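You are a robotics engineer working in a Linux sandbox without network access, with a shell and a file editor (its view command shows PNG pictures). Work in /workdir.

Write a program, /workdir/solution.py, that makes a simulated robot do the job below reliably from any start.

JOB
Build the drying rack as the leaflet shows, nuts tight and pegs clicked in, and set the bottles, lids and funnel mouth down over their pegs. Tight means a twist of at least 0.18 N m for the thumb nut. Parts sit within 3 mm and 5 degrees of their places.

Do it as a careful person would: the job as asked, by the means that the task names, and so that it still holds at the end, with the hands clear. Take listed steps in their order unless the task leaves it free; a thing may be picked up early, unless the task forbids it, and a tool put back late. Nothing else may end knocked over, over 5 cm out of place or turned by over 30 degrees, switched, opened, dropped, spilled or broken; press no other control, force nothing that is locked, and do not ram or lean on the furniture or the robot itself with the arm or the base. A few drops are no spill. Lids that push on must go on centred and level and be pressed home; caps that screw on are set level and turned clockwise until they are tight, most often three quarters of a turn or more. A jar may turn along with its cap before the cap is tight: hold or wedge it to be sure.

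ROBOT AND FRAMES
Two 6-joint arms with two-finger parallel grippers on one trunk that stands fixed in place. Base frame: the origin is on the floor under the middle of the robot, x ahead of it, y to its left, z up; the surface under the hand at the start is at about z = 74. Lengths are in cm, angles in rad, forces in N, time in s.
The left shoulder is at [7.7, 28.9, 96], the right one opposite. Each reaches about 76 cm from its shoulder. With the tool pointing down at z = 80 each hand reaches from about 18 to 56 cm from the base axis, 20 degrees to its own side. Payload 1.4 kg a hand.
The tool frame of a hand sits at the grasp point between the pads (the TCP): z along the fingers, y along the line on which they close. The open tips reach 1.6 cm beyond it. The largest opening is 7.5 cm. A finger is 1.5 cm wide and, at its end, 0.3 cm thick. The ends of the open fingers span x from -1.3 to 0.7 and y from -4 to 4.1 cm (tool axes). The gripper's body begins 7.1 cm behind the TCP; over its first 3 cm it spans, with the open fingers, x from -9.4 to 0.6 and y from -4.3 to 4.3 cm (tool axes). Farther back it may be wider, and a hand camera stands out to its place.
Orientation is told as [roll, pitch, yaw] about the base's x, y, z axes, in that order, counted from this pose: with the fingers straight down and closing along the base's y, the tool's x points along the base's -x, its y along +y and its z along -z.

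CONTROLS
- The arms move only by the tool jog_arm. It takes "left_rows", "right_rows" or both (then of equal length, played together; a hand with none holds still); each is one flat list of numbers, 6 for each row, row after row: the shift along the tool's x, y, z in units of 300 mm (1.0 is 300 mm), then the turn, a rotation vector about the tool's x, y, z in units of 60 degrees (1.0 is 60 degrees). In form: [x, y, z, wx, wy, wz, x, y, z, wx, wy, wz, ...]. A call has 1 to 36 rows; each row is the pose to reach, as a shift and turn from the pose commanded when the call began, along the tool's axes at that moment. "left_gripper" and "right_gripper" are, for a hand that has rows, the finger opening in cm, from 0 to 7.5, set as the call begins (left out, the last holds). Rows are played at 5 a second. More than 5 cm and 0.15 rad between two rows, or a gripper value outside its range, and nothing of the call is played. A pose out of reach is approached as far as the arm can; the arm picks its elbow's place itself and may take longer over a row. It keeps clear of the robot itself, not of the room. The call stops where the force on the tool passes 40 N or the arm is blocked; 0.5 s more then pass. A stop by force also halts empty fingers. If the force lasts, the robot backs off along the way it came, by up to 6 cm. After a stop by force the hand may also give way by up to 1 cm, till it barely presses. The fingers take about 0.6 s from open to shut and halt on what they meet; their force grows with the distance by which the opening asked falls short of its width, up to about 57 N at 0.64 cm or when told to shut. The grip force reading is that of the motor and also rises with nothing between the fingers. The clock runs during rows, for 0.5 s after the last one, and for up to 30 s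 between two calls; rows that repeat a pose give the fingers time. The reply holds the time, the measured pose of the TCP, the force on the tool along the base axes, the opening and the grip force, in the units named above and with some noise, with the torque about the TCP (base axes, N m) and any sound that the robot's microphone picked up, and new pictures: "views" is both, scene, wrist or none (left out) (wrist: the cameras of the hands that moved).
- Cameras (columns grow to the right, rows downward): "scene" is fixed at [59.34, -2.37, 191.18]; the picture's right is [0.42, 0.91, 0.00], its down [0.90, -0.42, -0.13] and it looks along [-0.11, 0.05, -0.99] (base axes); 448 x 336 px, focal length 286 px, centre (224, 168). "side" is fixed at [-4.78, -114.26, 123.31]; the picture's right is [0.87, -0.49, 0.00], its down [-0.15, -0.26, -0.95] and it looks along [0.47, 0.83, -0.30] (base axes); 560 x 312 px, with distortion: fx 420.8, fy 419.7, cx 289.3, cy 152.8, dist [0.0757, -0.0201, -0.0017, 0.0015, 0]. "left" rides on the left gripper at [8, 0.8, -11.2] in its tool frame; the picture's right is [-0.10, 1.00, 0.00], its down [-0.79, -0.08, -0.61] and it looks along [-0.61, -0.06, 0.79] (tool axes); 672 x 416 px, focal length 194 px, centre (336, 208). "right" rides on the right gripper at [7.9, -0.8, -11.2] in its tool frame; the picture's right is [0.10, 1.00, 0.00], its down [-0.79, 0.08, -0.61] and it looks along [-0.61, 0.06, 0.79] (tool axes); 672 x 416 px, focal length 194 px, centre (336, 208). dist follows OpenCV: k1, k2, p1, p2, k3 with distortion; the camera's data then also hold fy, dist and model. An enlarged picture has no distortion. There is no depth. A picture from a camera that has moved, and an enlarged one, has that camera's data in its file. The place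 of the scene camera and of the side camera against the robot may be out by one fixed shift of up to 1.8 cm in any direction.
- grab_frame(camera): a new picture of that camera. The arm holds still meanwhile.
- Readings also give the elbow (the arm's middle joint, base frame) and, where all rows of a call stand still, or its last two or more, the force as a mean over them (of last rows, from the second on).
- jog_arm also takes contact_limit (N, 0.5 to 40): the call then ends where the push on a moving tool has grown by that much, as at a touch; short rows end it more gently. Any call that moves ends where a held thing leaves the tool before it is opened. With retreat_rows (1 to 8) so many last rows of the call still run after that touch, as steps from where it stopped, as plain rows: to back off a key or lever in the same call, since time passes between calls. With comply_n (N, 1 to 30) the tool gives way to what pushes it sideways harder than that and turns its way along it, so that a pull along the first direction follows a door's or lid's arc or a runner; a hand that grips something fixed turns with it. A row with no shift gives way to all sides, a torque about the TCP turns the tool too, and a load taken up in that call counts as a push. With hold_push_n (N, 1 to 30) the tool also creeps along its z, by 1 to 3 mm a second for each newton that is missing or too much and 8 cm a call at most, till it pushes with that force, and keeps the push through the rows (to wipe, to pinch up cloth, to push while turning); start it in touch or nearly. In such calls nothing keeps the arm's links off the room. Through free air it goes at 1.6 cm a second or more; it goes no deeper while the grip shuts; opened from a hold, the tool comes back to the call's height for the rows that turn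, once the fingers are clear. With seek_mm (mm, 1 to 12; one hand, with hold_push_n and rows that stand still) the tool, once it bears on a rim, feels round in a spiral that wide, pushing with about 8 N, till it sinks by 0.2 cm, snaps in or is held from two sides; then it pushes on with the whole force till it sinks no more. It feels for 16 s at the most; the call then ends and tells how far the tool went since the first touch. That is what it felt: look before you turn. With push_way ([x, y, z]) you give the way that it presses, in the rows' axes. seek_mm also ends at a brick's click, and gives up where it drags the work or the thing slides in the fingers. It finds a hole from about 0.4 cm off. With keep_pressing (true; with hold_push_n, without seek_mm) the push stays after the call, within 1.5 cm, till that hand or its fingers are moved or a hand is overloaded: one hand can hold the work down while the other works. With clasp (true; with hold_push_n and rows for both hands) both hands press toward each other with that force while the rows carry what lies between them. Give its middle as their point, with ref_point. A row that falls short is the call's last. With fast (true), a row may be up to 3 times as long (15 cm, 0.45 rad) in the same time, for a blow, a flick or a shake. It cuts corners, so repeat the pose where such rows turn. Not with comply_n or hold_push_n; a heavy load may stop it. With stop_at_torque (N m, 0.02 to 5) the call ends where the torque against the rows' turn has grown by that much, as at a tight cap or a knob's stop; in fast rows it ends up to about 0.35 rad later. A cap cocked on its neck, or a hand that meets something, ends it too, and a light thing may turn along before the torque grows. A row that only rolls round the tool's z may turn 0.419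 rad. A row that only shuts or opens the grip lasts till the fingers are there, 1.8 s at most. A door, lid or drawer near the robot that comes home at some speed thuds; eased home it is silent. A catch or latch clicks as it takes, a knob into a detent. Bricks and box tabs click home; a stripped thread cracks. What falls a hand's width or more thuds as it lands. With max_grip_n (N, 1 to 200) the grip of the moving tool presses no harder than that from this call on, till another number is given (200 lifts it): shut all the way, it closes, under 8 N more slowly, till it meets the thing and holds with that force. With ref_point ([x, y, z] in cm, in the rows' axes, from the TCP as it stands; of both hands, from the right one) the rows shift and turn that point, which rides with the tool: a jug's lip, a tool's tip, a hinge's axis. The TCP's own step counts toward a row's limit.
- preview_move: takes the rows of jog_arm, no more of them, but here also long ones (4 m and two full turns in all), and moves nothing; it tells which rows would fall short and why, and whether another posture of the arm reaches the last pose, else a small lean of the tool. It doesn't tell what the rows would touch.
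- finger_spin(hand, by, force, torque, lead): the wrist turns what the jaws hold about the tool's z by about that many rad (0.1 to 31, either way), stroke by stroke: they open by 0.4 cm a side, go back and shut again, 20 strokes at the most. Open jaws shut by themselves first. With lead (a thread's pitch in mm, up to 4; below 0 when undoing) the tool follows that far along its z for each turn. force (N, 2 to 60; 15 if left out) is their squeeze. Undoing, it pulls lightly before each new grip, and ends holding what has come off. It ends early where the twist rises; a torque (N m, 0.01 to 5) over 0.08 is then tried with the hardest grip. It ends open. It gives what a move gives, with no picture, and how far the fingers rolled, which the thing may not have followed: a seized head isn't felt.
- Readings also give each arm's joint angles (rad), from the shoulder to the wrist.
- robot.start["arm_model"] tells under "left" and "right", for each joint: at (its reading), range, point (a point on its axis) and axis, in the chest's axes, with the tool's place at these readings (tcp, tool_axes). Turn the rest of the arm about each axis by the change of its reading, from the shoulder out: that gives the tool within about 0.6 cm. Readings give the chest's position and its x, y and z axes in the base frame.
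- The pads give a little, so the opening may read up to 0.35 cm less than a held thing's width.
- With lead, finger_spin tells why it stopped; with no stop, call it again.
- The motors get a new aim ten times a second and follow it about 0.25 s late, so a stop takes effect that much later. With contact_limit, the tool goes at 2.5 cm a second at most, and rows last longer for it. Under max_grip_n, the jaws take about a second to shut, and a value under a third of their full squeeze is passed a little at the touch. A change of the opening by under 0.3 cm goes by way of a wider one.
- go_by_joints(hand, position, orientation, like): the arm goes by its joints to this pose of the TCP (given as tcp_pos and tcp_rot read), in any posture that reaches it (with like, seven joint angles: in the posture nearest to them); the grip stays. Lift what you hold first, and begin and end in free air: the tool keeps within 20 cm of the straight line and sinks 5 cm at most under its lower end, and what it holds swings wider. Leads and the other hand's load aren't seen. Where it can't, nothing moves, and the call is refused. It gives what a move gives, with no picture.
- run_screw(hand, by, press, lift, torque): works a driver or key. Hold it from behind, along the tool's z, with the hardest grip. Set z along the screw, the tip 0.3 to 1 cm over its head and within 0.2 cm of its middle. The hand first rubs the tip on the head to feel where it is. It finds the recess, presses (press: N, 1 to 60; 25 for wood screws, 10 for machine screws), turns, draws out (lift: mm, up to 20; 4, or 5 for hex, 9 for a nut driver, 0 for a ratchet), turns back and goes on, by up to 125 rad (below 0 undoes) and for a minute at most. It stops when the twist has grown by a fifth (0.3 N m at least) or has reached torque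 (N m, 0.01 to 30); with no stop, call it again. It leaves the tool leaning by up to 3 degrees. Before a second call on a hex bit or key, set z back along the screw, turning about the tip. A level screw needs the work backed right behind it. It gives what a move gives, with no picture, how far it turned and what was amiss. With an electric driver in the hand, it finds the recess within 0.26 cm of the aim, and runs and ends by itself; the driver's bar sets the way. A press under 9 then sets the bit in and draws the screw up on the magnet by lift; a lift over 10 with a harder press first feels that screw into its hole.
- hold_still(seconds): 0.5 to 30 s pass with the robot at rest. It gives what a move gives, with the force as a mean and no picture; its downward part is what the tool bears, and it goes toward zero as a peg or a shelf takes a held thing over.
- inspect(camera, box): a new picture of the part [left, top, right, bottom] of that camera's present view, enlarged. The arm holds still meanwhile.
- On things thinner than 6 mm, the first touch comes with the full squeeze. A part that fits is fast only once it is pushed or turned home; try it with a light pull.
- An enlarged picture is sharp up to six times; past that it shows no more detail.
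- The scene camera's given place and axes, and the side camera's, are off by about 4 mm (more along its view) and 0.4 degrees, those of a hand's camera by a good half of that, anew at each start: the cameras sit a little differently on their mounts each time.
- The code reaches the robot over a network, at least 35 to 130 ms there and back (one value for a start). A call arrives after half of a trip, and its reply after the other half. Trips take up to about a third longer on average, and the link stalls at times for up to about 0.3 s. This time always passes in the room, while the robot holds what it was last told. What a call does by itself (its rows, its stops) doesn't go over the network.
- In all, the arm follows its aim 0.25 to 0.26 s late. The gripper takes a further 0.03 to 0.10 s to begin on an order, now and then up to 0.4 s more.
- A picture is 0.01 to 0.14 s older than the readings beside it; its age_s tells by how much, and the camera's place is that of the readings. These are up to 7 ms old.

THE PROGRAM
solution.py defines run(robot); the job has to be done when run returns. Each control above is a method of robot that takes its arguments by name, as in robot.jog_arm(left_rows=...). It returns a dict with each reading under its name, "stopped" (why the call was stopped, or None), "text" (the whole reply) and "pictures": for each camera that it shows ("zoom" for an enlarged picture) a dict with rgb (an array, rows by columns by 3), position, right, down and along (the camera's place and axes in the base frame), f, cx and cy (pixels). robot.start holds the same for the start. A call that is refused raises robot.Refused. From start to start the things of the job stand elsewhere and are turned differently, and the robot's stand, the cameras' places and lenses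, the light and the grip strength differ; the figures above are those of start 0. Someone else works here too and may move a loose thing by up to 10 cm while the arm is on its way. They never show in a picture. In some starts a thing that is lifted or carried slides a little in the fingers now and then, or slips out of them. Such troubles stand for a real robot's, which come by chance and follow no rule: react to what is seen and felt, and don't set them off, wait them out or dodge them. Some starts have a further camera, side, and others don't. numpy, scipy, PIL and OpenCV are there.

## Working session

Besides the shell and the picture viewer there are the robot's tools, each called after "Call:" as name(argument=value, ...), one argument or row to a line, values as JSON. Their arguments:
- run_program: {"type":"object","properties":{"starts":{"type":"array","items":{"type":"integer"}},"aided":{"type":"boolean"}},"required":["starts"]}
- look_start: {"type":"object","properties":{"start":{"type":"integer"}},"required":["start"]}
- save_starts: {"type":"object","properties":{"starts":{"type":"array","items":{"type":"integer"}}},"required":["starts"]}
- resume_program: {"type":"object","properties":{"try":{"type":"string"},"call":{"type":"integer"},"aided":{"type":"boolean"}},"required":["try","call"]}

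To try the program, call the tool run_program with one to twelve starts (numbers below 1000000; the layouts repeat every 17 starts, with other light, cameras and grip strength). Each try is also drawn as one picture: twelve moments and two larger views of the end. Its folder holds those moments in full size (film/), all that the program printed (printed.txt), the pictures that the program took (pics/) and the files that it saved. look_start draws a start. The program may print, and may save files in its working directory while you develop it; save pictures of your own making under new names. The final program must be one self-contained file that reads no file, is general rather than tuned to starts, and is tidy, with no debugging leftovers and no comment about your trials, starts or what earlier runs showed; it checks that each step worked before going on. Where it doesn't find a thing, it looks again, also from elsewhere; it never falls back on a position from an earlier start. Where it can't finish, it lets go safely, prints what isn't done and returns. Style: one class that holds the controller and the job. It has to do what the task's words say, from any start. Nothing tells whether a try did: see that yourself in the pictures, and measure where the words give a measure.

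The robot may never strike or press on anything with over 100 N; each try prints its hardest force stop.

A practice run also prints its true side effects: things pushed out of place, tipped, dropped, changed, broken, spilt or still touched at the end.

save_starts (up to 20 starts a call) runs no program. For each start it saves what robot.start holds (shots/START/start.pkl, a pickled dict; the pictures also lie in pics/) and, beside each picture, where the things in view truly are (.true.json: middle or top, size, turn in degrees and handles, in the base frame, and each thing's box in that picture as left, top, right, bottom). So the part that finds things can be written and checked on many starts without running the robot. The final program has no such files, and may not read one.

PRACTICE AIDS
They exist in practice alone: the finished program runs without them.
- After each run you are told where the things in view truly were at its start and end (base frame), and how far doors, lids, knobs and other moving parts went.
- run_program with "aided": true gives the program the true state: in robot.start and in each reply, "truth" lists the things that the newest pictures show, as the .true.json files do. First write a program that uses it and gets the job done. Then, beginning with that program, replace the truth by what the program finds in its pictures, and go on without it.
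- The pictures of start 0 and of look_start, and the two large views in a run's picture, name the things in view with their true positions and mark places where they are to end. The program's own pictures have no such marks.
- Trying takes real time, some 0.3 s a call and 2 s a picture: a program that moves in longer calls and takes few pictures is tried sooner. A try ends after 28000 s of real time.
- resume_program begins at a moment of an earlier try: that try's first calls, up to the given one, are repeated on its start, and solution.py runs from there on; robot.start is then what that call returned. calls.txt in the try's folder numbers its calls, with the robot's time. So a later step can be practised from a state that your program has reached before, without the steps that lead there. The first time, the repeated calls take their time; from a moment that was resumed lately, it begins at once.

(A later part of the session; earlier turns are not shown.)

```bash
cd /workdir && cat src/80_job.py src/99_run.py
```

```text
    # ------------------------------------------------------------------ the steps of the job

    def bring(self, kind, place, height):
        """Brings a part to a height over a place in the deck's frame. Gives its arm, and the place as it is spun."""
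        arm, goal = self.fetch(kind, self.deck.pose @ place)
        self.travel(arm, self.holding(arm, raised(goal, height)))
        return arm, invert(self.deck.pose) @ goal

    def mount_deck(self):
        """Lays the deck on the pan's studs, its row of four holes away from the robot."""
        def seat():
            return raised(self.pan.pose, DECK_HEIGHT) @ level(0, 0, 0, np.pi * (self.pan.pose[0, 1] < 0))

        arm, _ = self.fetch("deck", seat())
        deck, pan = arm.held, self.pan
        fit = self.locate(pan, pan.pose, spread(0.15, 0.002, 0.05, 0.005), [self.look(None, carry(pan.pose, SHAPES["pan"].corners * 1.2))])
        self.log("pan", fit.score, fit.points, difference(fit.pose, pan.pose))
        if fit.points > 30 and (fit.score < 0.3 or np.linalg.norm((fit.pose - pan.pose)[:2, 3]) > 0.4):
            raise Mishap("the pan is not where it was")
        self.travel(arm, self.holding(arm, raised(seat(), 5.0)))
        self.gauge(arm)
        self.settle(arm, self.holding(arm, raised(seat(), 2.9)))
        self.gauge(arm)
        if not self.tap_in(arm, seat(), 2.4, 1.95, 9.0):
            raise Mishap("the deck did not find its studs")
        deck.home = seat()
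        for height in (1.2, 0.0):
            self.slide(arm, self.holding(arm, raised(seat(), height)), 3.0, push=(deck.grip[:3, 3], 3, 3))
        self.release(arm)
        deck.pose, view = seat(), self.look(arm)
        fits = [self.locate(thing, thing.pose, swung(spread(0.25, 0.006), view.eye, pan.pose), [view], 5) for thing in (deck, pan)]
        self.log("seated", [(round(fit.score, 2), fit.points) for fit in fits], difference(fits[0].pose, fits[1].pose))
        if min(fit.score for fit in fits) < 0.25 or np.linalg.norm((fits[0].pose - fits[1].pose)[:2, 3]) > 0.7:
            raise Mishap("the deck is not seated")
        return deck

    def start_nut(self, place):
        """Sets a thumb nut on a stud."""
        arm, place = self.bring("nut", place, 4.5)
        nut = arm.held
        if not any(self.tap_in(arm, self.line_up(arm, place, heights), 1.2, 0.87) for heights in ((3.0, 1.7), (1.9,))):
            raise Mishap("the nut did not find its stud")
        nut.home = self.deck.pose @ place
        self.release(arm)
        if self.survey_part(arm, nut, place)[0] > ASTRAY["nut"]:
            raise Mishap("the nut does not sit on its stud")
        nut.state, nut.turned = "started", 0.0
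        return nut

    def widest_stroke(self, nut, goal):
        """The arm and the grasp that can turn a nut farthest, with the nut's first and last spin."""
        relief, strokes = self.relief(nut), []
        grasps, widths, tilts, drawbacks = self.grasps("nut")
        for arm in self.arms.values():
            costs, poses = self.stances(arm, "nut", goal, grasps, widths, relief, NARROW, 48)
            for grasp, drawback, row in zip(grasps, drawbacks, np.roll(costs, 24, 1)):
                edges = np.flatnonzero(np.diff(np.r_[0, row < 2.2, 0])).reshape(-1, 2)
                strokes += [Record(arm=arm, grasp=grasp, first=yaw_of(poses[end - 25]), span=(end - 1 - begin) * 7.5 * DEG,
                                   drawback=drawback + row[begin:end].mean()) for begin, end in edges]
        if not strokes:
            raise Mishap("the nut is out of reach")
        return max(strokes, key=lambda stroke: stroke.span - stroke.drawback)

    def tighten(self, nut, place):
        """Screws a nut down stroke by stroke, till it resists the turn with well over the twist that is asked for."""
        stroke = self.widest_stroke(nut, self.deck.pose @ place)
        arm, unseen = stroke.arm, np.inf
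        self.log("stroke", arm.name, np.degrees(stroke.span), stroke.grasp[:3, 2:].T)

        def tools(angles, lift=0.0):
            centre = (self.deck.pose @ place)[:3, 3] + (max(NUT_REST - PITCH * nut.turned / (2 * np.pi), 0) + lift) * UP
            return frame(centre, turn(np.multiply.outer(stroke.first - angles, UP))) @ stroke.grasp

        def twist(angles, **options):
            return self.follow(arm, self.joints_for(arm, tools(angles))[0], push=([0, 0, 1], 2.0, 2.0), **options)

        angles = np.linspace(0, stroke.span, 25)
        while nut.turned < 75:
            if unseen > 9:
                self.reach_in(arm, tools(0.0, 3.0), nut.width + 1.6)
                self.sight_rack([self.look(arm), self.close_up(arm, nut, 4.0)])
                self.slide(arm, tools(0.0, 1.0))
                unseen = 0.0
            self.settle(arm, tools(0.0), 0.12, 2)
            self.fingers(arm, 0.0)
            if abs(arm.gap - nut.width) > 0.5:
                nut.state = "loose"
                raise Mishap("the nut is not on its stud")
            whole, angle = twist(angles[1:], stop_at_torque=0.35), stroke.span
            if not whole:
                angle = (0.3 - difference(self.tool(arm), tools(0.0))[5]) % (2 * np.pi) - 0.3
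                for further in np.arange(1, 5) * 6 * DEG:
                    twist(np.array([angle + further]), rest=2)
                    self.log("twist", np.degrees([angle, further]), arm.moment)
                    if not 0.2 < arm.moment[2] < TIGHT:
                        break
            tight = not whole and arm.moment[2] >= TIGHT
            nut.turned, unseen = nut.turned + max(angle, 0.5), unseen + (angle if whole else np.inf)
            self.log("stroked", whole, arm.gap, np.degrees(nut.turned), arm.moment, arm.force)
            self.relax(arm)
            self.fingers(arm, nut.width + 1.6)
            if unseen > 9:
                self.rise(arm, 3.0)
            else:
                self.follow(arm, self.joints_for(arm, tools(angles[-2::-1]))[0], rest=1)
            if tight:
                return
        raise Failed("a nut does not get tight")

    def fit_nut(self, place):
        nut = next((thing for thing in self.things if thing.state == "started"), None) or self.start_nut(place)
        self.tighten(nut, place)
        nut.pose = self.deck.pose @ place
        return nut

    def fit_peg(self, kind, place):
        """Sets a peg in a hole and presses it till it clicks."""
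        arm, place = self.bring(kind, place, 4.5)
        peg, self.heard = arm.held, ""
        if not any(self.tap_in(arm, self.line_up(arm, place, heights), 1.0, 0.6, 6.0) for heights in ((3.0, 1.5), (1.7,))):
            raise Mishap("the peg did not find its hole")
        peg.home = self.deck.pose @ place
        for force in (13, 19, 26):
            if "snap" not in self.heard:
                self.slide(arm, self.holding(arm, self.deck.pose @ place), 2.0, push=(peg.grip[:3, 3], 6, force), rest=2)
                self.log("pressed", force, difference(self.tool(arm) @ peg.grip, self.deck.pose @ place) * [1, 1, 1, 57, 57, 57], self.heard)
        self.release(arm)
        peg.pose = self.deck.pose @ place
        if "snap" not in self.heard and self.survey_part(arm, peg, place)[1] > 0.15:
            raise Mishap("the peg did not click")
        return peg

    def fit_cover(self, kind, place):
        """Sets a bottle, a lid or the funnel mouth down over a peg."""
        arm, place = self.bring(kind, place, COVERS[kind] + 2.5)
        cover = arm.held
        self.set_down(arm, self.line_up(arm, place, (COVERS[kind] + 1.2, 1.2)))
        aside, above, lean = self.survey_part(arm, cover, place)
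        if aside > ASTRAY[kind] or above > 0.6 or lean > 4 * DEG:
            raise Mishap(f"the {kind} does not sit right")
        return cover

    @staticmethod
    def place(step):
        """Where a step's part belongs, in the deck's frame."""
        kind, hole = STEPS[step]
        return frame(np.array(hole) - ("peg" in kind) * UP)

    def install(self, step):
        """Does one step of the leaflet."""
        kind, place = STEPS[step][0], self.place(step)
        if kind == "deck":
            thing = self.mount_deck()
        elif kind == "nut":
            thing = self.fit_nut(place)
        elif kind in COVERS:
            thing = self.fit_cover(kind, place)
        else:
            thing = self.fit_peg(kind, place)
        thing.state, self.done[step], self.shunned = "placed", thing, []

    def open_steps(self):
        return [step for step in range(len(STEPS)) if step not in self.done or self.done[step].state != "placed"]

    def clear_hands(self):
        """Puts back what a hand still holds, and takes both hands away from the table."""
        for arm in self.arms.values():
            if arm.held is not None and not self.grips(arm):
                arm.held = None
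            thing = arm.held
            if thing is not None:
                thing.returns += 1
                if thing.returns > 2 or np.linalg.norm((self.tool(arm) @ thing.grip - thing.home)[:3, 3]) < 1.2:
                    self.release(arm)
                else:
                    self.rise(arm, 3.0)
                    self.put_down(arm, thing.home)
            elif self.tool(arm)[2, 3] < TABLE + 14:
                self.fingers(arm, arm.gap + NARROW)
                self.rise(arm, 4.0)
        for arm in self.arms.values():
            self.park(arm)

    def work(self):
        """Does the job. After a mishap it clears its hands, looks everything over and goes on from there."""
        mishaps, unsure, inspected = Counter(), False, False
        try:
            while True:
                step = min(self.open_steps(), default=None)
                try:
                    if unsure:
                        self.clear_hands()
                        if self.deck is not None:
                            self.take_stock(step)
                        unsure = False
                    elif self.deck is None:
                        self.survey()
                    elif step is not None:
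                        self.log("STEP", step, STEPS[step][0])
                        self.install(step)
                        self.save(str(step))
                        inspected = False
                    elif not inspected:
                        unsure = inspected = True
                    else:
                        break
                except Mishap as mishap:
                    self.log("MISHAP", mishap)
                    mishaps[step], unsure = mishaps[step] + 1, True
                    self.shunned += self.tried[-1:]
                    if mishaps[step] > 7:
                        raise Failed(mishap) from mishap
        except (Failed, self.robot.Refused) as error:
            print(f"Stopped: {error}. Not done:", ", ".join(STEPS[step][0] for step in self.open_steps()))
        for _ in range(4):
            with suppress(Mishap, self.robot.Refused):
                self.clear_hands()
                break


def run(robot):
    DryingRack(robot).work()
```

```bash
cd /workdir && cat src/60_plan.py src/17_shapes.py
```

```text
    # ------------------------------------------------------------------ planning

    def relief(self, thing=None, *places):
        """The height on the grid of all but a thing and the pegs that it covers, widened by several margins."""
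        heights, left_out = np.full(GRID.shape[:2], TABLE, np.float32), [thing]
        if thing is not None and thing.kind in COVERS:
            left_out += [peg for place in places for peg in self.things
                         if "peg" in peg.kind and np.linalg.norm(peg.pose[:2, 3] - place[:2, 3]) < 1.5]
        for piece, pose in self.obstacles(*left_out):
            corners = (carry(pose, piece.corners)[:, :2] - GRID[0, 0]) / CELL
            (a, b), (c, d) = np.maximum(corners.min(0), 0).astype(int), np.maximum(corners.max(0) + 2, 1).astype(int)
            normals = piece.planes[:, :3] @ pose[:3, :3].T
            slants = np.where(np.abs(normals[:, 2]) < 1e-6, 1e-6, normals[:, 2])
            levels = (normals @ pose[:3, 3] - piece.planes[:, 3] + 0.02 - GRID[a:c, b:d] @ normals[:, :2].T) / slants
            top, bottom = np.where(slants > 0, levels, 999).min(-1), np.where(slants < 0, levels, 0).max(-1)
            heights[a:c, b:d] = np.maximum(heights[a:c, b:d], np.where(top > bottom, top - 0.02, 0))
        return {margin: cv2.dilate(heights, disc(margin)) for margin in (0, 0.25, 0.5, 1.0, 2.0)}

    @staticmethod
    def headroom(poses, points, relief, margins):
        """How far the points of each pose keep above the relief, for each margin."""
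        spots = carry(poses, points)
        rows, columns = (np.clip((spots[..., k] - GRID[0, 0, k]) / CELL + 0.5, 0, GRID.shape[k] - 1).astype(int) for k in (0, 1))
        return [(spots[..., 2] - relief[margin][rows, columns]).min(-1) for margin in margins]

    @staticmethod
    def both_fingers(points, gap):
        return np.vstack([(points + [0, gap / 2, 0]) * [1, side, 1] for side in (1, -1)])

    def grasps(self, kind):
        """The ways to pinch a part: the tool's pose in its frame, the width, the tilt and the drawbacks."""
        if kind not in self.grasp_sets:
            found, pieces = [], [(piece, np.eye(4)) for piece in SHAPES[kind].pieces]
            levels, _, backs = np.array(PROFILE[3::-1]).T
            for (low, high, radius), spot, tilt in itertools.product(BANDS[kind], PAD_SPOTS, TILTS):
                rotation = turn([0, -tilt, 0]) @ FINGERS_DOWN
                for height in np.linspace(low + 0.35, high - 0.25, 2 + int((high - low) / 1.3)):
                    x, _, z = (np.linspace(low - height, high - height, 80)[:, None] * rotation[2] + spot).T
                    contact = (high - low) * ((x < 0.52) & (z < 1.6) & (z > -1) & (x > np.interp(z, levels, backs))).mean()
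                    tool = frame(height * UP - rotation @ spot, rotation)
                    tool = frame(TAB) @ tool if kind == "deck" else tool
                    fingers = carry(tool, self.both_fingers(np.vstack([TIP_POINTS, ROOT_POINTS]), 2 * radius + 0.2))
                    if (contact > 0.45 and self.clearance(fingers, pieces).min() > 0
                            and self.clearance(carry(tool, BODY_POINTS), pieces).min() > 0.8):
                        cost = 1.5 * max(0, 1.4 - contact) + 0.5 * spot[2] ** 2 + 0.12 * abs(height - BULGES[kind])
                        found.append((tool, 2 * radius, tilt, cost))
                        if kind == "deck":
                            found.append((level(*2 * TAB, np.pi) @ tool, 2 * radius, tilt, cost))
            length = SHAPES[kind].length
            if kind in ("nut", "short peg"):  # lying, these may also be pinched by the ends, and a little askew
                for spot, tilt, skew in itertools.product(PAD_SPOTS[1:3], (0, 20, 35, 41, 45, 48, 51), (-16, -8, 0, 8, 16)):
                    for flip in (0, 180):
                        way = Rotation.from_euler("xzy", [90, -tilt, skew + flip], degrees=True).as_matrix()
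                        found.append((frame(length / 2 * UP - way @ spot, way), length, 4.0, 1.5 + spot[2] + abs(skew) / 10))
            self.grasp_sets[kind] = [np.array(column) for column in zip(*found)]
        return self.grasp_sets[kind]

    def free_of_stand(self, arm, joints):
        """At which postures the hand keeps as far from the robot's stand as the robot demands."""
        stand = [(piece, np.eye(4)) for piece in SHAPES["stand"].pieces]
        return self.clearance(carry(self.forward(arm.name, joints), OUTPOSTS), stand).min(-1) > 2.0

    def strain(self, arm, tools, widths, relief, play, rise):
        """How awkward and how tight each pose is for the hand, open by play beyond these widths."""
        costs = np.full(len(tools), np.inf)
        picked = np.flatnonzero((np.abs(tools[:, 2, 1]) < 0.3) & (tools[:, 2, 2] < -0.2))
        picked = picked[self.inverse(arm.name, tools[picked])[1] > -0.12] if len(picked) else picked
        if not len(picked):
            return costs
        joints, room = self.joints_for(arm, tools[picked])
        lifted, lifted_room = self.joints_for(arm, raised(tools[picked], rise))
        room = np.minimum(room, lifted_room + 0.02) * self.free_of_stand(arm, joints) * self.free_of_stand(arm, lifted)
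        costs[picked] = np.where(room > 0.015, 4 * np.maximum(0.25 - room, 0) + 50 * np.maximum(0.06 - room, 0)
                                 + 0.15 * joints[:, 5] ** 2 + 0.4 * joints[:, 4] ** 2 + 1.5 * np.abs(tools[picked, 2, 1])
                                 + 0.4 * (1 + tools[picked, 2, 2]), np.inf)
        for width in np.unique(widths):
            picked = np.flatnonzero(np.isfinite(costs) & (widths == width))
            near, far = self.headroom(tools[picked], BODY_POINTS, relief, (1.0, 2.0))
            costs[picked] += np.where(near > 0.15, 3 * np.maximum(0.7 - near, 0) + 0.6 * (far < 1.2), np.inf)
            picked = picked[np.isfinite(costs[picked])]
            tips = np.vstack([self.both_fingers(TIP_POINTS, width + extra) for extra in (0, play)])
            least, near, far = self.headroom(tools[picked], tips, relief, (0.25, 0.5, 1.0))
            roots, = self.headroom(tools[picked], self.both_fingers(ROOT_POINTS, width + play), relief, (0.5,))
            costs[picked] += np.where((least > 0) & (roots > 0.2), 3 * np.maximum(0.45 - least, 0) + 10 * np.maximum(0.2 - least, 0)
                                      + 0.7 * (near < 0) + 0.4 * (far < 0), np.inf)
        return costs

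    def stances(self, arm, kind, pose, grasps, widths, relief, play, count=24):
        """The strain of each grasp on a part at a pose, for each spin about its axis, and these poses of the part."""
        if kind == "deck":
            poses = pose[None]
        else:
            poses = along(pose[:3, 3], pose[:3, 2])
            outward = np.arctan2(pose[1, 3] - 30 * SIDE[arm.name], pose[0, 3] - 6) * np.sign(pose[2, 2]) * (abs(pose[2, 2]) > 0.9)
            poses = poses @ frame(rotation=turn((outward + np.arange(count)[:, None] * 2 * np.pi / count) * UP))
        tools = (poses @ grasps[:, None]).reshape(-1, 4, 4)
        costs = self.strain(arm, tools, np.repeat(widths, len(poses)), relief, play, 7.5 if SHAPES[kind].length > 6 else 4.5)
        return costs.reshape(len(grasps), -1), poses

    def resting_places(self, kind, relief, lying):
        """Flat, roomy places where a part may be put down on its way, upright or lying."""
        form, floor, offsets = SHAPES[kind], relief[0], GRID - self.pan.pose[:2, 3]
        foot = disc(1.2 + (max(form.radius, form.length / 2) if lying else form.radius))
        free = (cv2.dilate(floor, foot) - cv2.erode(floor, foot) < 0.05) & (floor < TABLE + 0.7)
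        free &= (np.abs(offsets[..., 0] + 4) < 17) & (GRID[..., 0] > 21) & (np.abs(offsets[..., 1]) < 44)
        room = cv2.distanceTransform((floor < TABLE + 1).astype(np.uint8), cv2.DIST_L2, 3) * CELL
        room = free * (np.minimum(room, 8) - 0.01 * np.abs(offsets[..., 1]))
        poses = []
        for _ in range(10 if lying else 24):
            cell = np.unravel_index(room.argmax(), room.shape)
            if room[cell] > form.radius + 1.5:
                poses += lying_poses(kind, GRID[cell], floor[cell], 8) if lying else [level(*GRID[cell], floor[cell])]
                room[np.linalg.norm(GRID - GRID[cell], axis=-1) < (11 if lying else 6.5)] = 0
        return poses

    def plan(self, thing, goal, effort, holder=None):
        """The best next move of a part toward its goal: how to take it, and where to put it.

        With effort 1 it may be stood somewhere on its way, and with effort 2 also laid down, to be gripped anew.
        """
        kind, arms = thing.kind, list(self.arms.values())
        relief = self.relief(thing, thing.pose, goal)
        grasps, widths, tilts, drawbacks = self.grasps(kind)
        if holder:
            grasps, widths = np.r_[grasps, invert(thing.grip)[None]], np.r_[widths, thing.width]
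            tilts, drawbacks = np.r_[tilts, np.inf], np.r_[drawbacks, 0]

        def strains(pose, play, chosen=slice(None)):
            return np.array([self.stances(arm, kind, pose, grasps[chosen], widths[chosen], relief, play)[0].min(1) for arm in arms])

        if holder:
            starts = np.where(np.outer([arm is holder for arm in arms], tilts == np.inf), 0, np.inf)[None]
        else:
            starts = np.array([strains(thing.pose, WIDE), strains(thing.pose, NARROW) + 1])
        for failed in self.shunned:
            starts[:, list(SIDE).index(failed.arm.name)] += 0.8 * (np.abs(tilts - failed.tilt) < 10 * DEG)
        starts, onward = starts + drawbacks, strains(goal, NARROW)
        stops, places = np.zeros(onward.shape, int), [goal]
        if effort and np.isfinite(starts).any() and kind != "deck":
            rankings = [drawbacks, *starts.min(0), *(onward + drawbacks)]
            chosen = np.unique([np.where(tilts == tilt, ranking, np.inf).argmin() for tilt in np.unique(tilts) for ranking in rankings])
            places += [pose for lying in range(effort) for pose in self.resting_places(kind, relief, lying)]
            costs = np.array([onward[:, chosen]] + [strains(pose, WIDE, chosen) + 0.8 * (pose[2, 2] < 0.9) for pose in places[1:]])
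            for _ in range(3):
                rests = (costs + drawbacks[chosen] + onward[:, chosen]).min((1, 2)) + REGRIP
                totals = costs + np.r_[0, rests[1:]][:, None, None]
                onward[:, chosen], stops[:, chosen] = totals.min(0), totals.argmin(0)
        wide, hand, index = np.unravel_index((starts + onward).argmin(), starts.shape)
        move = Record(thing=thing, arm=arms[hand], cost=(starts + onward).min(), width=widths[index], play=(WIDE, NARROW)[wide],
                      grasp=grasps[index], tilt=tilts[index], final=stops[hand, index] == 0)
        for name, pose, play in (("start", thing.pose, move.play), ("end", places[stops[hand, index]], NARROW)):
            costs, poses = self.stances(move.arm, kind, pose, grasps[[index]], widths[[index]], relief, play)
            setattr(move, name, poses[costs.argmin()])
        return move

    def choose(self, things, goal, holder=None):
        """The best move of any of these parts, thinking harder while none is good. None if there is no move."""
        for effort, good in enumerate((4.5, 9.0, np.inf)):
            move = min((self.plan(thing, goal, effort, holder) for thing in things), key=lambda move: move.cost)
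            if move.cost < good:
                return move
        return None

def solid(corners):
    """A convex piece of a shape: its corners, its planes, and its edges with the two planes of each."""
    corners = np.asarray(corners, float)
    hull = ConvexHull(corners)
    planes, names = np.unique(hull.equations.round(6), axis=0, return_inverse=True)
    names = names.ravel()
    faces, places = np.nonzero(names[:, None] < names[hull.neighbors])
    ends = hull.simplices[faces[:, None], (places[:, None] + [1, 2]) % 3]
    middle = (corners.min(0) + corners.max(0)) / 2
    return Record(corners=corners, planes=planes, edges=corners[ends], middle=middle,
                  sides=np.c_[names[faces], names[hull.neighbors[faces, places]]],
                  radius=np.linalg.norm(corners - middle, axis=1).max())


def circle(count):
    angles = (np.arange(count) + 0.5) * 2 * np.pi / count
    return np.c_[np.cos(angles), np.sin(angles), np.zeros(count)]


def lathe(*profile, sides=36, at=(0, 0, 0)):
    """A round piece from pairs of height and radius."""
    return solid(np.vstack([circle(sides) * radius + height * UP + at for height, radius in profile]))


def box(xs, ys, zs):
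    return solid(list(itertools.product(xs, ys, zs)))


def basin(length, width, corner, height, flare):
    centres = np.sign(circle(32)) * [length / 2 - corner, width / 2 - corner, 0]
    return solid(np.vstack([centres + circle(32) * corner + height * UP, centres + circle(32) * (corner - flare)]))


def skin(piece, spacing):
    """Points spread over a piece's surface."""
    low, high = piece.corners.min(0), piece.corners.max(0)
    axes = [np.linspace(a, b, 2 + int((b - a) / spacing)) for a, b in zip(low, high)]
    points = np.array(list(itertools.product(*axes)))
    depths = (points @ piece.planes[:, :3].T + piece.planes[:, 3]).max(1)
    return np.vstack([points[(depths > -0.6) & (depths < 0.3)], piece.corners[::1 + len(piece.corners) // 30]])


def shape(tint, *pieces, holes=(), crisp_above=-np.inf):
    """Tint weighs the logarithms of red, green and blue so that the thing outscores what is around it."""
    corners = np.vstack([piece.corners for piece in pieces])
    middle = (corners.min(0) + corners.max(0)) / 2
    return Record(tint=np.array(tint, float), pieces=pieces, holes=np.reshape(holes, (-1, 4)), corners=corners,
                  crisp_above=crisp_above, length=corners[:, 2].max(), radius=np.linalg.norm(corners[:, :2], axis=1).max(),
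                  middle=middle, bound=np.linalg.norm(corners - middle, axis=1).max())


# The deck's frame lies in its top face, with x along it and y toward the row of four holes.
# The pan's frame has the same axes as the seated deck, and lies on the table.
STUD_HOLES = [(x, 0.0, 0.0) for x in (14.2, -14.2)]
LONG_HOLES = [(x, 3.1, 0.0) for x in (-9.3, -3.1, 3.1, 9.3)]
SHORT_HOLES = [(x, -3.8, 0.0) for x in (-7.0, 0.0, 7.0)]
TAB = np.array([0, -0.5, 0])
BLOCK_HOLES = [(-2.6, y, 0.0) for y in (7.5, 2.5, -2.5)] + [(2.6, y, 0.0) for y in (7.5, 2.5, -2.5, -7.5)]
LANDMARK_HEIGHTS = {"pan": TABLE, "deck": TABLE + 1.8, "block": TABLE + 1.95}
TRAYS = {"deck": (0, 4.8, 0), "block": (-2.7, 0, 0)}  # the middle of the tray that each lies on, in its frame
COUNTS = {"funnel": 1, "lid": 3, "bottle": 3, "nut": 2, "short peg": 3, "long peg": 4}
BULGES = {"deck": 1.0, "funnel": 1.0, "lid": 1.3, "bottle": 4.8, "nut": 1.0, "short peg": 1.5, "long peg": 1.5}  # along a part
SURE = {"funnel": 0.33, "lid": 0.35, "bottle": 0.35, "nut": 0.35, "short peg": 0.4, "long peg": 0.3}
STEPS = ([("deck", (0, 0, 0))] + [("nut", hole) for hole in STUD_HOLES] + [("long peg", hole) for hole in LONG_HOLES]
         + [("short peg", hole) for hole in SHORT_HOLES] + [("funnel", LONG_HOLES[3])]
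         + [("bottle", hole) for hole in LONG_HOLES[:3]] + [("lid", hole) for hole in SHORT_HOLES])
DECK_HEIGHT = 2.8  # of the seated deck's top over the table
CLOSE = {"deck": 0.4, "funnel": 0.3, "lid": 0.3, "bottle": 0.25, "nut": 0.3, "short peg": 0.3, "long peg": 0.2}
STEM = lathe((0, 0.37), (0.11, 0.465), (1.05, 0.465))
COLLAR = lathe((1.0, 0.95), (1.9, 0.95), (2.2, 0.45))
SHAPES = {
    "pan": shape([-0.8, -0.8, -0.8], basin(34, 15.6, 2.5, 2.0, 0.3), crisp_above=1.8),
    "stud": shape([0, 0, 0], lathe((2.0, 0.4), (4.0, 0.4), sides=8)),
    "deck": shape([-1.2, 2.4, -1.2], box((-15.8, 15.8), (-6.38, 6.38), (-1.2, 0)), box((-2.1, 2.1), (-1, 0), (0, 2)),
                  holes=[hole + (0.46,) for hole in STUD_HOLES] + [hole + (0.485,) for hole in LONG_HOLES + SHORT_HOLES]),
    "block": shape([1.5, 0, -1.5], box((-4.19, 4.19), (-9.81, 9.81), (-1.33, 0)), holes=[hole + (0.52,) for hole in BLOCK_HOLES]),
    "tray": shape([0, 0, 0], box((-17.3, 17.3), (-12.3, 12.3), (0, 0.6)),
                  *[box((-17.3, 17.3), (12.3 * side, 11.9 * side), (0, 0.9)) for side in (1, -1)],
                  *[box((17.3 * side, 16.9 * side), (-12.3, 12.3), (0, 0.9)) for side in (1, -1)]),
    "leaflet": shape([0, 0, 0], solid([(x, y, z) for x, z in ((0, 0), (14.7, 26.6), (16, 0)) for y in (-21.2, 21.2)])),
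    "plan": shape([-0.8, -0.8, -0.8], solid([(0.485 * slope + thick, y, 0.875 * slope) for slope in (1.4, 8.3)
                                             for y in (-18, -2.5) for thick in (0, 0.05)])),  # printed on the leaflet
    "stand": shape([0, 0, 0], box((-15, 15.3), (-42, 42), (70, 85.1)),
                   *[lathe((85, 5.9), (96, 6.1), (104, 4.3), sides=12, at=(6, y, 0)) for y in (-30, 30)]),
    "nut": shape([-0.7, -0.7, -0.7], lathe((0, 0.8), (0.55, 0.8)), lathe((0.5, 1.385), (1.6, 1.385)),
                 holes=[(0, 0, 1.6, 0.42)]),
    "long peg": shape([0, 0, 0], STEM, COLLAR, lathe((2.1, 0.445), (6.51, 0.4), (6.75, 0.28)), holes=[(0, 0, 1.9, -0.95)]),
    "short peg": shape([0.8, 0.4, -1.2], STEM, COLLAR, lathe((2.1, 0.46), (3.0, 0.385), (3.28, 0.27)), holes=[(0, 0, 1.9, -0.95)]),
    "bottle": shape([-2.5, 0.5, 2.0], lathe((0, 1.48), (1.14, 1.48)), lathe((1.04, 1.48), (2.04, 2.12), (8.58, 2.115), (8.8, 1.8))),
    "funnel": shape([1.6, -1.0, -0.6], lathe((0, 2.8), (0.58, 2.71), (3.6, 0.845)), lathe((3.5, 0.845), (6.6, 0.742))),
    "lid": shape([-1.0, -0.6, 1.6], lathe((0, 1.77), (2.52, 1.77), (2.68, 1.64))),
    "fingertips": shape([-0.8, -0.8, -0.8], *[solid([(x, side * (3.786 + y), z) for z, thick, back in ((1.6, 0.256, -0.62), (-0.6, 0.655, -2.47))
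                                                     for x in (0.52, back) for y in (0, thick)]) for side in (1, -1)], crisp_above=-0.3),
}

# The hand in the tool frame. The profile of a finger is its thickness and its back edge along z.
PROFILE = ((1.6, 0.26, -0.62), (0.9, 0.39, -1.2), (0.0, 0.55, -1.97), (-1.0, 0.8, -2.85), (-2.2, 1.2, -4.2),
           (-3.5, 1.7, -6.2), (-4.6, 2.2, -8.6), (-5.4, 2.4, -9.6), (-7.0, 2.4, -9.6))
FINGER = [solid([(x, y, z) for z, thick, back in part for x in (0.52, back) for y in (0, thick)])
          for part in (PROFILE[:5], PROFILE[4:])]
PALM = box((-9.6, 0.6), (-4.3, 4.3), (-8.3, -7.0))
WRIST = lathe((-19, 3.2), (-8.3, 2.9), sides=12, at=(-4.4, 0, 0))
TIP_POINTS, ROOT_POINTS = (np.array([(x, y, z) for z, thick, back in part for y in (0, thick)
                                     for x in np.linspace(0.52, back, 2 + int(-back * density))])
                           for part, density in ((PROFILE[:4], 1.3), (PROFILE[4:], 0.5)))
CAMERA_POINTS = np.array([(x, y, z) for y in (-1.9, 0, 1.9) for x, z in
                          ((9.8, -12.1), (8.8, -10.9), (8.6, -13.2), (7.4, -11.7), (5, -11.6), (2.5, -11.6), (0, -11.6))])
BODY_POINTS = np.vstack([skin(PALM, 2.2), skin(WRIST, 2.6), CAMERA_POINTS])
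OUTPOSTS = np.vstack([PALM.corners, WRIST.corners[::2], CAMERA_POINTS[[0, 2, 7, 14, 16]]]
                     + [[(x, side * (3.75 + thick), z) for z, thick, back in PROFILE[::2] for x in (0.52, back)] for side in (1, -1)])

# Where a part may be pinched: from and to which height, and its radius there.
BANDS = {"deck": [(0.1, 2.0, 0.5)], "nut": [(0.5, 1.6, 1.37)], "long peg": [(2.3, 6.4, 0.43), (1.0, 1.9, 0.95)],
         "short peg": [(2.2, 3.05, 0.42), (1.0, 1.9, 0.95)], "bottle": [(2.2, 8.6, 2.12)], "funnel": [(3.8, 6.5, 0.79)],
         "lid": [(0.0, 2.5, 1.77)]}
PAD_SPOTS = ((-0.25, 0, 0.2), (-0.1, 0, 0.7), (-0.05, 0, 1.1), (0.2, 0, 1.3), (-0.3, 0, 1.3))  # where a pinch is centred
TILTS = np.r_[np.arange(-180, -60, 15), np.arange(-60, 46, 7.5), 49, 52, 55, np.arange(60, 180, 15)] * DEG  # against a part
LEANS = {"funnel": 18 * DEG, "long peg": 6.5 * DEG}  # of a lying part's axis
WIDE, NARROW = 2.2, 1.0  # how far the fingers open beyond a part's width
REGRIP = 1.5  # the drawback of putting a part down on its way
PITCH = 0.125  # of the studs' thread
NUT_REST = 0.7  # how far above the deck a nut rests before it is turned
TIGHT = 0.42  # the twist in N m that a nut must resist; up to 0.15 of it is the arm's own friction
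COVERS = {"bottle": 5.75, "funnel": 5.75, "lid": 2.3}  # the height of the peg that a part goes over
ASTRAY = {"nut": 0.4, "bottle": 0.42, "funnel": 0.35, "lid": 0.24}  # seen farther from its place, a part is set anew


def lying_poses(kind, place, floor, count):
    """A part lying on a floor with its middle over a place, pointing this many ways, toward the robot first."""
    form, lean, poses = SHAPES[kind], LEANS.get(kind, 0.0), []
    for yaw in np.pi + np.arange(count) * 2 * np.pi / count:
        pose = along([0, 0, 0], turn(yaw * UP) @ [np.cos(lean), 0, -np.sin(lean)])
        pose[:3, 3] = np.r_[place - pose[:2, 2] * form.length / 2, floor - carry(pose, form.corners)[:, 2].min()]
        poses.append(pose)
    return poses
```

```bash
cd /workdir && cat src/45_calib.py src/50_find.py
```

```text
    # ------------------------------------------------------------------ landmarks and calibration

    def top_view(self, view, height):
        """A picture laid flat on the grid at this height, and where it shows anything."""
        lens = np.array([[view.focal, 0, view.centre[0] - 0.5], [0, view.focal, view.centre[1] - 0.5], [0, 0, 1]])
        cells = np.c_[[0, CELL, 0], [CELL, 0, 0], np.r_[GRID[0, 0], height] - view.eye[:3, 3]]
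        colours = cv2.warpPerspective(cv2.GaussianBlur(view.rgb, (0, 0), 0.7), lens @ view.eye[:3, :3].T @ cells,
                                      GRID.shape[1::-1], None, cv2.INTER_LINEAR | cv2.WARP_INVERSE_MAP, cv2.BORDER_REPLICATE)
        coarse = GRID[2::4, 2::4]
        points = np.dstack([coarse, np.full(coarse.shape[:2], height + 1)]).reshape(-1, 3)
        shown = (~self.covered(view, points) & (self.project(view, points)[1] < (60 if view.arm else 200)))
        shown = cv2.erode(shown.reshape(coarse.shape[:2]).astype(np.uint8), np.ones((2, 2), np.uint8))
        return colours.astype(np.float32), np.kron(shown, np.ones((4, 4), np.float32))

    def find_landmark(self, kind, views, height):
        """Searches the pictures of one camera pose for the pan, the deck or the block. Gives its pose or None."""
        form, thing, best = SHAPES[kind], Record(kind=kind, pose=None), None
        colours, shown = self.top_view(views[0], TABLE + 2)
        tint = cv2.resize(np.log(colours + 12) @ form.tint.astype(np.float32), None, None, 0.5, 0.5, cv2.INTER_AREA)
        shown, half = shown[::2, ::2], form.corners[:, :2].max(0)
        offsets = np.stack(np.meshgrid(*[np.arange(-42, 43) * 2 * CELL] * 2, indexing="ij"), -1)
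        yaws, merits = np.arange(-90, 90, 7.5) * DEG, []
        for yaw in yaws:
            beyond = (np.abs(offsets @ turn(yaw * UP)[:2, :2]) - half).max(-1)
            zones = [(beyond < 0) & (beyond > -2.5), (beyond > 0.5) & (beyond < 2.5)]
            inner, outer = (cv2.filter2D(tint, -1, (zone / zone.sum()).astype(np.float32)) for zone in zones)
            merits.append((inner - outer) * shown)
        for row, column in peaks(np.max(merits, 0), 8, 4, 0.1):
            yaw = yaws[np.argmax([merit[row, column] for merit in merits])]
            for flip in (0, np.pi) if len(form.holes) else (0,):
                guess = level(*GRID[2 * row, 2 * column], height, yaw + flip)
                fit = self.locate(thing, guess, spread(0.7, 0.01, 0.2, 0.07), views[:1], 5)
                fit = self.locate(thing, fit.pose, spread(0.3, 0.01, 0.3, 0.01), views)
                if fit.points > 60 and fit.score > 0.45 and (best is None or fit.score > best.score):
                    best = fit
        return best and level(*best.pose[:2, 3], height, yaw_of(best.pose))

    def sight_fingertips(self, arm, views):
        """Finds how a hand's camera sits on its mount, from pictures that show the open fingers."""
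        things, self.things = self.things, []
        views = [Record(**{**vars(view), "eye": arm.camera, "hands": []}) for view in views]
        fit = self.locate(Record(kind="fingertips"), np.eye(4), swung(spread(0.2, 0.004), arm.camera, np.eye(4)), views, 5, 0.015)
        self.log("fingertips", fit.score, fit.points, difference(fit.pose, np.eye(4)) * [1, 1, 1, 57, 57, 57])
        self.things = things
        if self.merit(fit) > 0.35:
            arm.camera = invert(fit.pose) @ arm.camera

    def sight_landmarks(self, views, shift, spin):
        """Where the landmarks appear from one camera pose, which is in doubt by a shift and a spin."""
        sightings, eye = [], views[0].eye
        for thing in self.things:
            if thing.kind in LANDMARK_HEIGHTS:
                fit = self.locate(thing, thing.pose, swung(spread(shift, spin), eye, thing.pose), views[:1], 6)
                fit = self.locate(thing, fit.pose, swung(spread(0.15, 0.003), eye, thing.pose), views)
                if fit.points > 50 and fit.score > 0.5:
                    doubt = invert(fit.told / 4 + 1e-4 * np.eye(6))
                    doubt += swung(spread(0.03, 0.12 * DEG if views[0].arm else 0), eye, thing.pose)
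                    sightings.append(Record(view=views[0], thing=thing, seen=invert(eye) @ fit.pose,
                                            weight=invert(np.linalg.cholesky(doubt))))
        return sightings

    def calibrate(self, sightings):
        """Fits the joints' offsets, the cameras' mounts and the landmarks' poses to the sightings."""
        marks = [thing for thing in self.things if thing.kind in LANDMARK_HEIGHTS]
        poses, arms = [mark.pose for mark in marks], list(self.arms.values())
        of_arm = np.r_[np.array([0.6, 0.6, 1.3, 2.0, 2.0, 2.3]) * DEG, 1.2, 0.4, 0.5, 0.3 * DEG, 0.35 * DEG, 1e-5,
                       [0.04] * 3, [0.25 * DEG] * 3]
        spreads = np.r_[[0.9] * 3, [0.35 * DEG] * 3, of_arm, of_arm, np.tile([3, 3, 0.02, 0.001, 0.001, 0.1], len(marks))]
        groups = [(arm, [one for one in sightings if one.view.arm is arm]) for arm in [None] + arms]

        def misfit(values):
            blocks = (values * spreads).reshape(-1, 6)
            self.scene_error = blocks[0]
            for arm, block in zip(arms, (blocks[1:4], blocks[4:7])):
                arm.offsets, arm.base, arm.mount = block
            for mark, pose, step in zip(marks, poses, blocks[7:]):
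                mark.pose = nudged(pose, step)
            misses = [values]
            for arm, group in groups:
                if group:
                    eyes = self.eye(Record(arm=arm, joints=np.array([one.view.joints for one in group])) if arm else group[0].view)
                    steps = difference(eyes @ [one.seen for one in group], np.array([one.thing.pose for one in group]))
                    steps = np.einsum("nij,nj->ni", [one.weight for one in group], steps)
                    misses.append((steps / (1 + (steps ** 2).sum(1, keepdims=True) / 30) ** 0.35).ravel())
            return np.concatenate(misses)

        known = np.concatenate([self.scene_error] + [np.r_[arm.offsets, arm.base, arm.mount] for arm in arms]
                               + [np.zeros(6 * len(marks))])
        return misfit(least_squares(misfit, known / spreads, method="lm", xtol=1e-4, ftol=1e-4).x)

    # ------------------------------------------------------------------ finding the loose parts

    def overview(self, views, height):
        """The mean over pictures, on the grid at a height, of the colours' logarithms and of pale fine detail."""
        logs, detail, count = np.zeros(GRID.shape[:2] + (3,), np.float32), 0.0, 0.0
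        for view in views:
            colours, shown = self.top_view(view, height)
            flat = cv2.log(colours + 12)
            red, green, blue = cv2.split(flat)
            pale = (np.maximum(np.abs(red - green), np.abs(blue - green)) < 0.25) & (green > 4.1)
            corners = np.sqrt(np.maximum(cv2.cornerMinEigenVal(green, 7, 3), 0))
            detail = detail + shown * corners / (corners + 0.03) * cv2.blur(pale.astype(np.float32), (5, 5))
            logs, count = logs + flat * shown[..., None], count + shown
        logs = (logs + 0.01 * np.median(logs[count > 0] / count[count > 0, None], axis=0)) / (count[..., None] + 0.01)
        return logs.astype(np.float32), detail / (count + 0.4), count

    def seeds(self, kind, overview):
        """The places that look most like a part of this kind, best first."""
        logs, detail, count = overview
        form = SHAPES[kind]
        if form.tint.any():
            tint = logs @ form.tint.astype(np.float32)
            reach = int(max(form.radius, form.length / 2) / CELL + 5)
            around = cv2.morphologyEx(cv2.blur(tint, (3, 3)), cv2.MORPH_OPEN, np.ones((2 * reach + 1,) * 2, np.uint8))
            evidence = cv2.GaussianBlur(tint - around, (0, 0), 0.6 * max(form.radius, form.length / 3) / CELL) * (count > 0)
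        else:
            evidence = cv2.GaussianBlur(detail, (0, 0), 2.0)
        return [GRID[row, column] for row, column in peaks(evidence, 5, 60, 0.25)]

    def taken(self, point, margin):
        """Whether a point lies in a known thing, or this near to one."""
        return self.clearance(point[None], self.obstacles())[0] < margin

    @staticmethod
    def attitudes(kind, place, floors, usual):
        """The usual or the other ways in which a part may rest with its bulge over a place, with their doubts."""
        form, steady = SHAPES[kind], spread(0.7, 0.012, 0.15, 1e-3)
        lying = [(pose @ frame((form.length / 2 - BULGES[kind]) * UP), spread(0.6, 0.06, 0.3, 0.15))
                 for pose in lying_poses(kind, place, np.mean(floors), 12)]
        upright = [(level(*place, floor), steady) for floor in floors]
        upturned = [(along(np.r_[place, floor + form.length], -UP), steady) for floor in floors if kind in ("nut", "lid", "bottle")]
        if kind == "bottle":
            return lying[:1] if usual else upright + upturned + lying[1:]
        return upright if usual else lying + upturned

    def best_views(self, views, point, count, thing=None):
        """The pictures that show a point sharpest, one from each camera pose."""
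        chosen, points = {}, point + 1.2 * circle(6) + 1.2 * UP
        for view in sorted(views, key=lambda view: np.linalg.norm(view.eye[:3, 3] - point) / view.focal):
            place = view.eye[:3, 3].round().tobytes()
            if place not in chosen and len(chosen) < count and self.covered(view, points, thing).mean() < 0.4:
                chosen[place] = view
        return list(chosen.values())

    def try_part(self, thing, guesses, views):
        """The best fit of a part from several guesses with their doubts."""
        if len(guesses) > 2:
            first = [self.locate(thing, pose, doubt, views[:3], 2, 0.07) for pose, doubt in guesses]
            guesses = [(first[index].pose, guesses[index][1]) for index in np.argsort([-self.merit(fit) for fit in first])[:3]]
        return max((self.locate(thing, pose, doubt, views, 4, 0.07) for pose, doubt in guesses), key=self.merit)

    @staticmethod
    def merit(fit):
        return fit.score * fit.points / (fit.points + 25)

    @staticmethod
    def flipped(kind, pose):
        """A part end for end in the same place."""
        return pose @ frame(SHAPES[kind].length * UP, turn([np.pi, 0, 0]))

    def polish(self, thing, fit, floors, views):
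        """Tries whether a part fits better a little aside, or end for end."""
        if fit.pose[2, 2] > 0.7:
            doubt = spread(0.25, 0.012, 0.12, 1e-3)
            poses = [level(*(fit.pose[:2, 3] + offset[:2]), floor) for floor in floors for offset in 0.6 * circle(5)]
        else:
            doubt = spread(0.25, 0.04)
            poses = [pose @ frame(shift * UP) for pose in (fit.pose, self.flipped(thing.kind, fit.pose)) for shift in (-0.8, 0, 0.8)]
        return max([fit] + [self.locate(thing, pose, doubt, views, 3, 0.07) for pose in poses], key=self.merit)

    def candidate(self, kind, place, floors, usual, views):
        """The part of a kind that best fits the pictures near a place, with its merit."""
        thing = Record(kind=kind, pose=None, state="loose")
        shown = self.best_views(views, np.r_[place, floors[-1] + 1], 5)
        fit = self.try_part(thing, self.attitudes(kind, place, floors, usual), shown)
        if self.merit(fit) > 0.4 * SURE[kind]:
            fit = self.polish(thing, fit, floors, shown)
        thing.pose, thing.merit = fit.pose, self.merit(fit) - 0.04 * (not usual) - 0.04 * (fit.pose[2, 2] < -0.7)
        if kind == "long peg" and abs(fit.pose[2, 2]) < 0.5:  # a bare edge fits a lying peg too, but equally well further along
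            slid = [self.locate(thing, fit.pose @ frame(shift * UP), spread(0.1, 0.02), shown, 2, 0.07) for shift in (-3, 3)]
            thing.merit -= max(0.0, 1.3 * max(map(self.merit, slid)) - 0.5 * thing.merit)
        self.log(kind, usual, place, fit.pose[:3, 3], fit.pose[:3, 2], len(shown), fit.points, round(self.merit(fit), 2), round(thing.merit, 2))
        return thing

    def distrust(self, thing):
        """What speaks against a part being at a place: a closer look that did not find it there."""
        return 0.15 * sum(kind == thing.kind and np.linalg.norm(point - thing.pose[:3, 3]) < 2 for kind, point in self.empty_places)

    def missing(self, kind):
        return COUNTS[kind] - sum(thing.kind == kind for thing in self.things)

    def find_parts(self, kind, views, overviews):
        """Adds the parts of a kind that are not yet known to the known things."""
        tops, doubtful = self.relief()[0], []
        for overview, usual in itertools.product(overviews, (True, False)):
            for place in self.seeds(kind, overview)[:30 if usual else 16]:
                top = float(tops[tuple(((place - GRID[0, 0]) / CELL).round().astype(int))])
                floors = (TABLE, TABLE + 0.6) if overview is overviews[0] else (top,)
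                if self.missing(kind) and (top > TABLE + 1.5) == (len(floors) == 1) and top < TABLE + 3.2 \
                        and not self.taken(np.r_[place, floors[0] + 1.3], 0.2):
                    thing = self.candidate(kind, place, floors, usual, views)
                    (self.things if usual and thing.merit - self.distrust(thing) > SURE[kind] else doubtful).append(thing)
        for thing in sorted(doubtful, key=lambda thing: self.distrust(thing) - thing.merit):
            if self.missing(kind) and thing.merit > 0.6 * SURE[kind] and not self.taken(carry(thing.pose, BULGES[kind] * UP), 0.0):
                self.things.append(thing)

    def find_all_parts(self, views):
        enlarged = [view for view in views if view.focal > 1.5 * self.lenses[view.arm.name if view.arm else "scene"].focal]
        overviews = [self.overview(enlarged, TABLE + height) for height in (1.3, 3.6)]
        for kind in COUNTS:
            self.find_parts(kind, views, overviews)

    def obstacles(self, *left_out):
        return [(piece, thing.pose) for thing in self.things if all(thing is not other for other in left_out)
                for piece in SHAPES[thing.kind].pieces]

    @staticmethod
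    def clearance(points, obstacles, far=3.0):
        """About how far each point keeps from the obstacles, up to far."""
        flat = points.reshape(-1, 3)
        least, low, high = np.full(len(flat), far), flat.min(0), flat.max(0)
        for piece, pose in obstacles:
            middle, reach = pose[:3, :3] @ piece.middle + pose[:3, 3], piece.radius + far
            if (middle > low - reach).all() and (middle < high + reach).all():
                near = np.flatnonzero(((flat - middle) ** 2).sum(1) < reach ** 2)
                local = (flat[near] - pose[:3, 3]) @ pose[:3, :3]
                least[near] = np.minimum(least[near], (local @ piece.planes[:, :3].T + piece.planes[:, 3]).max(1))
        return least.reshape(points.shape[:-1])
```

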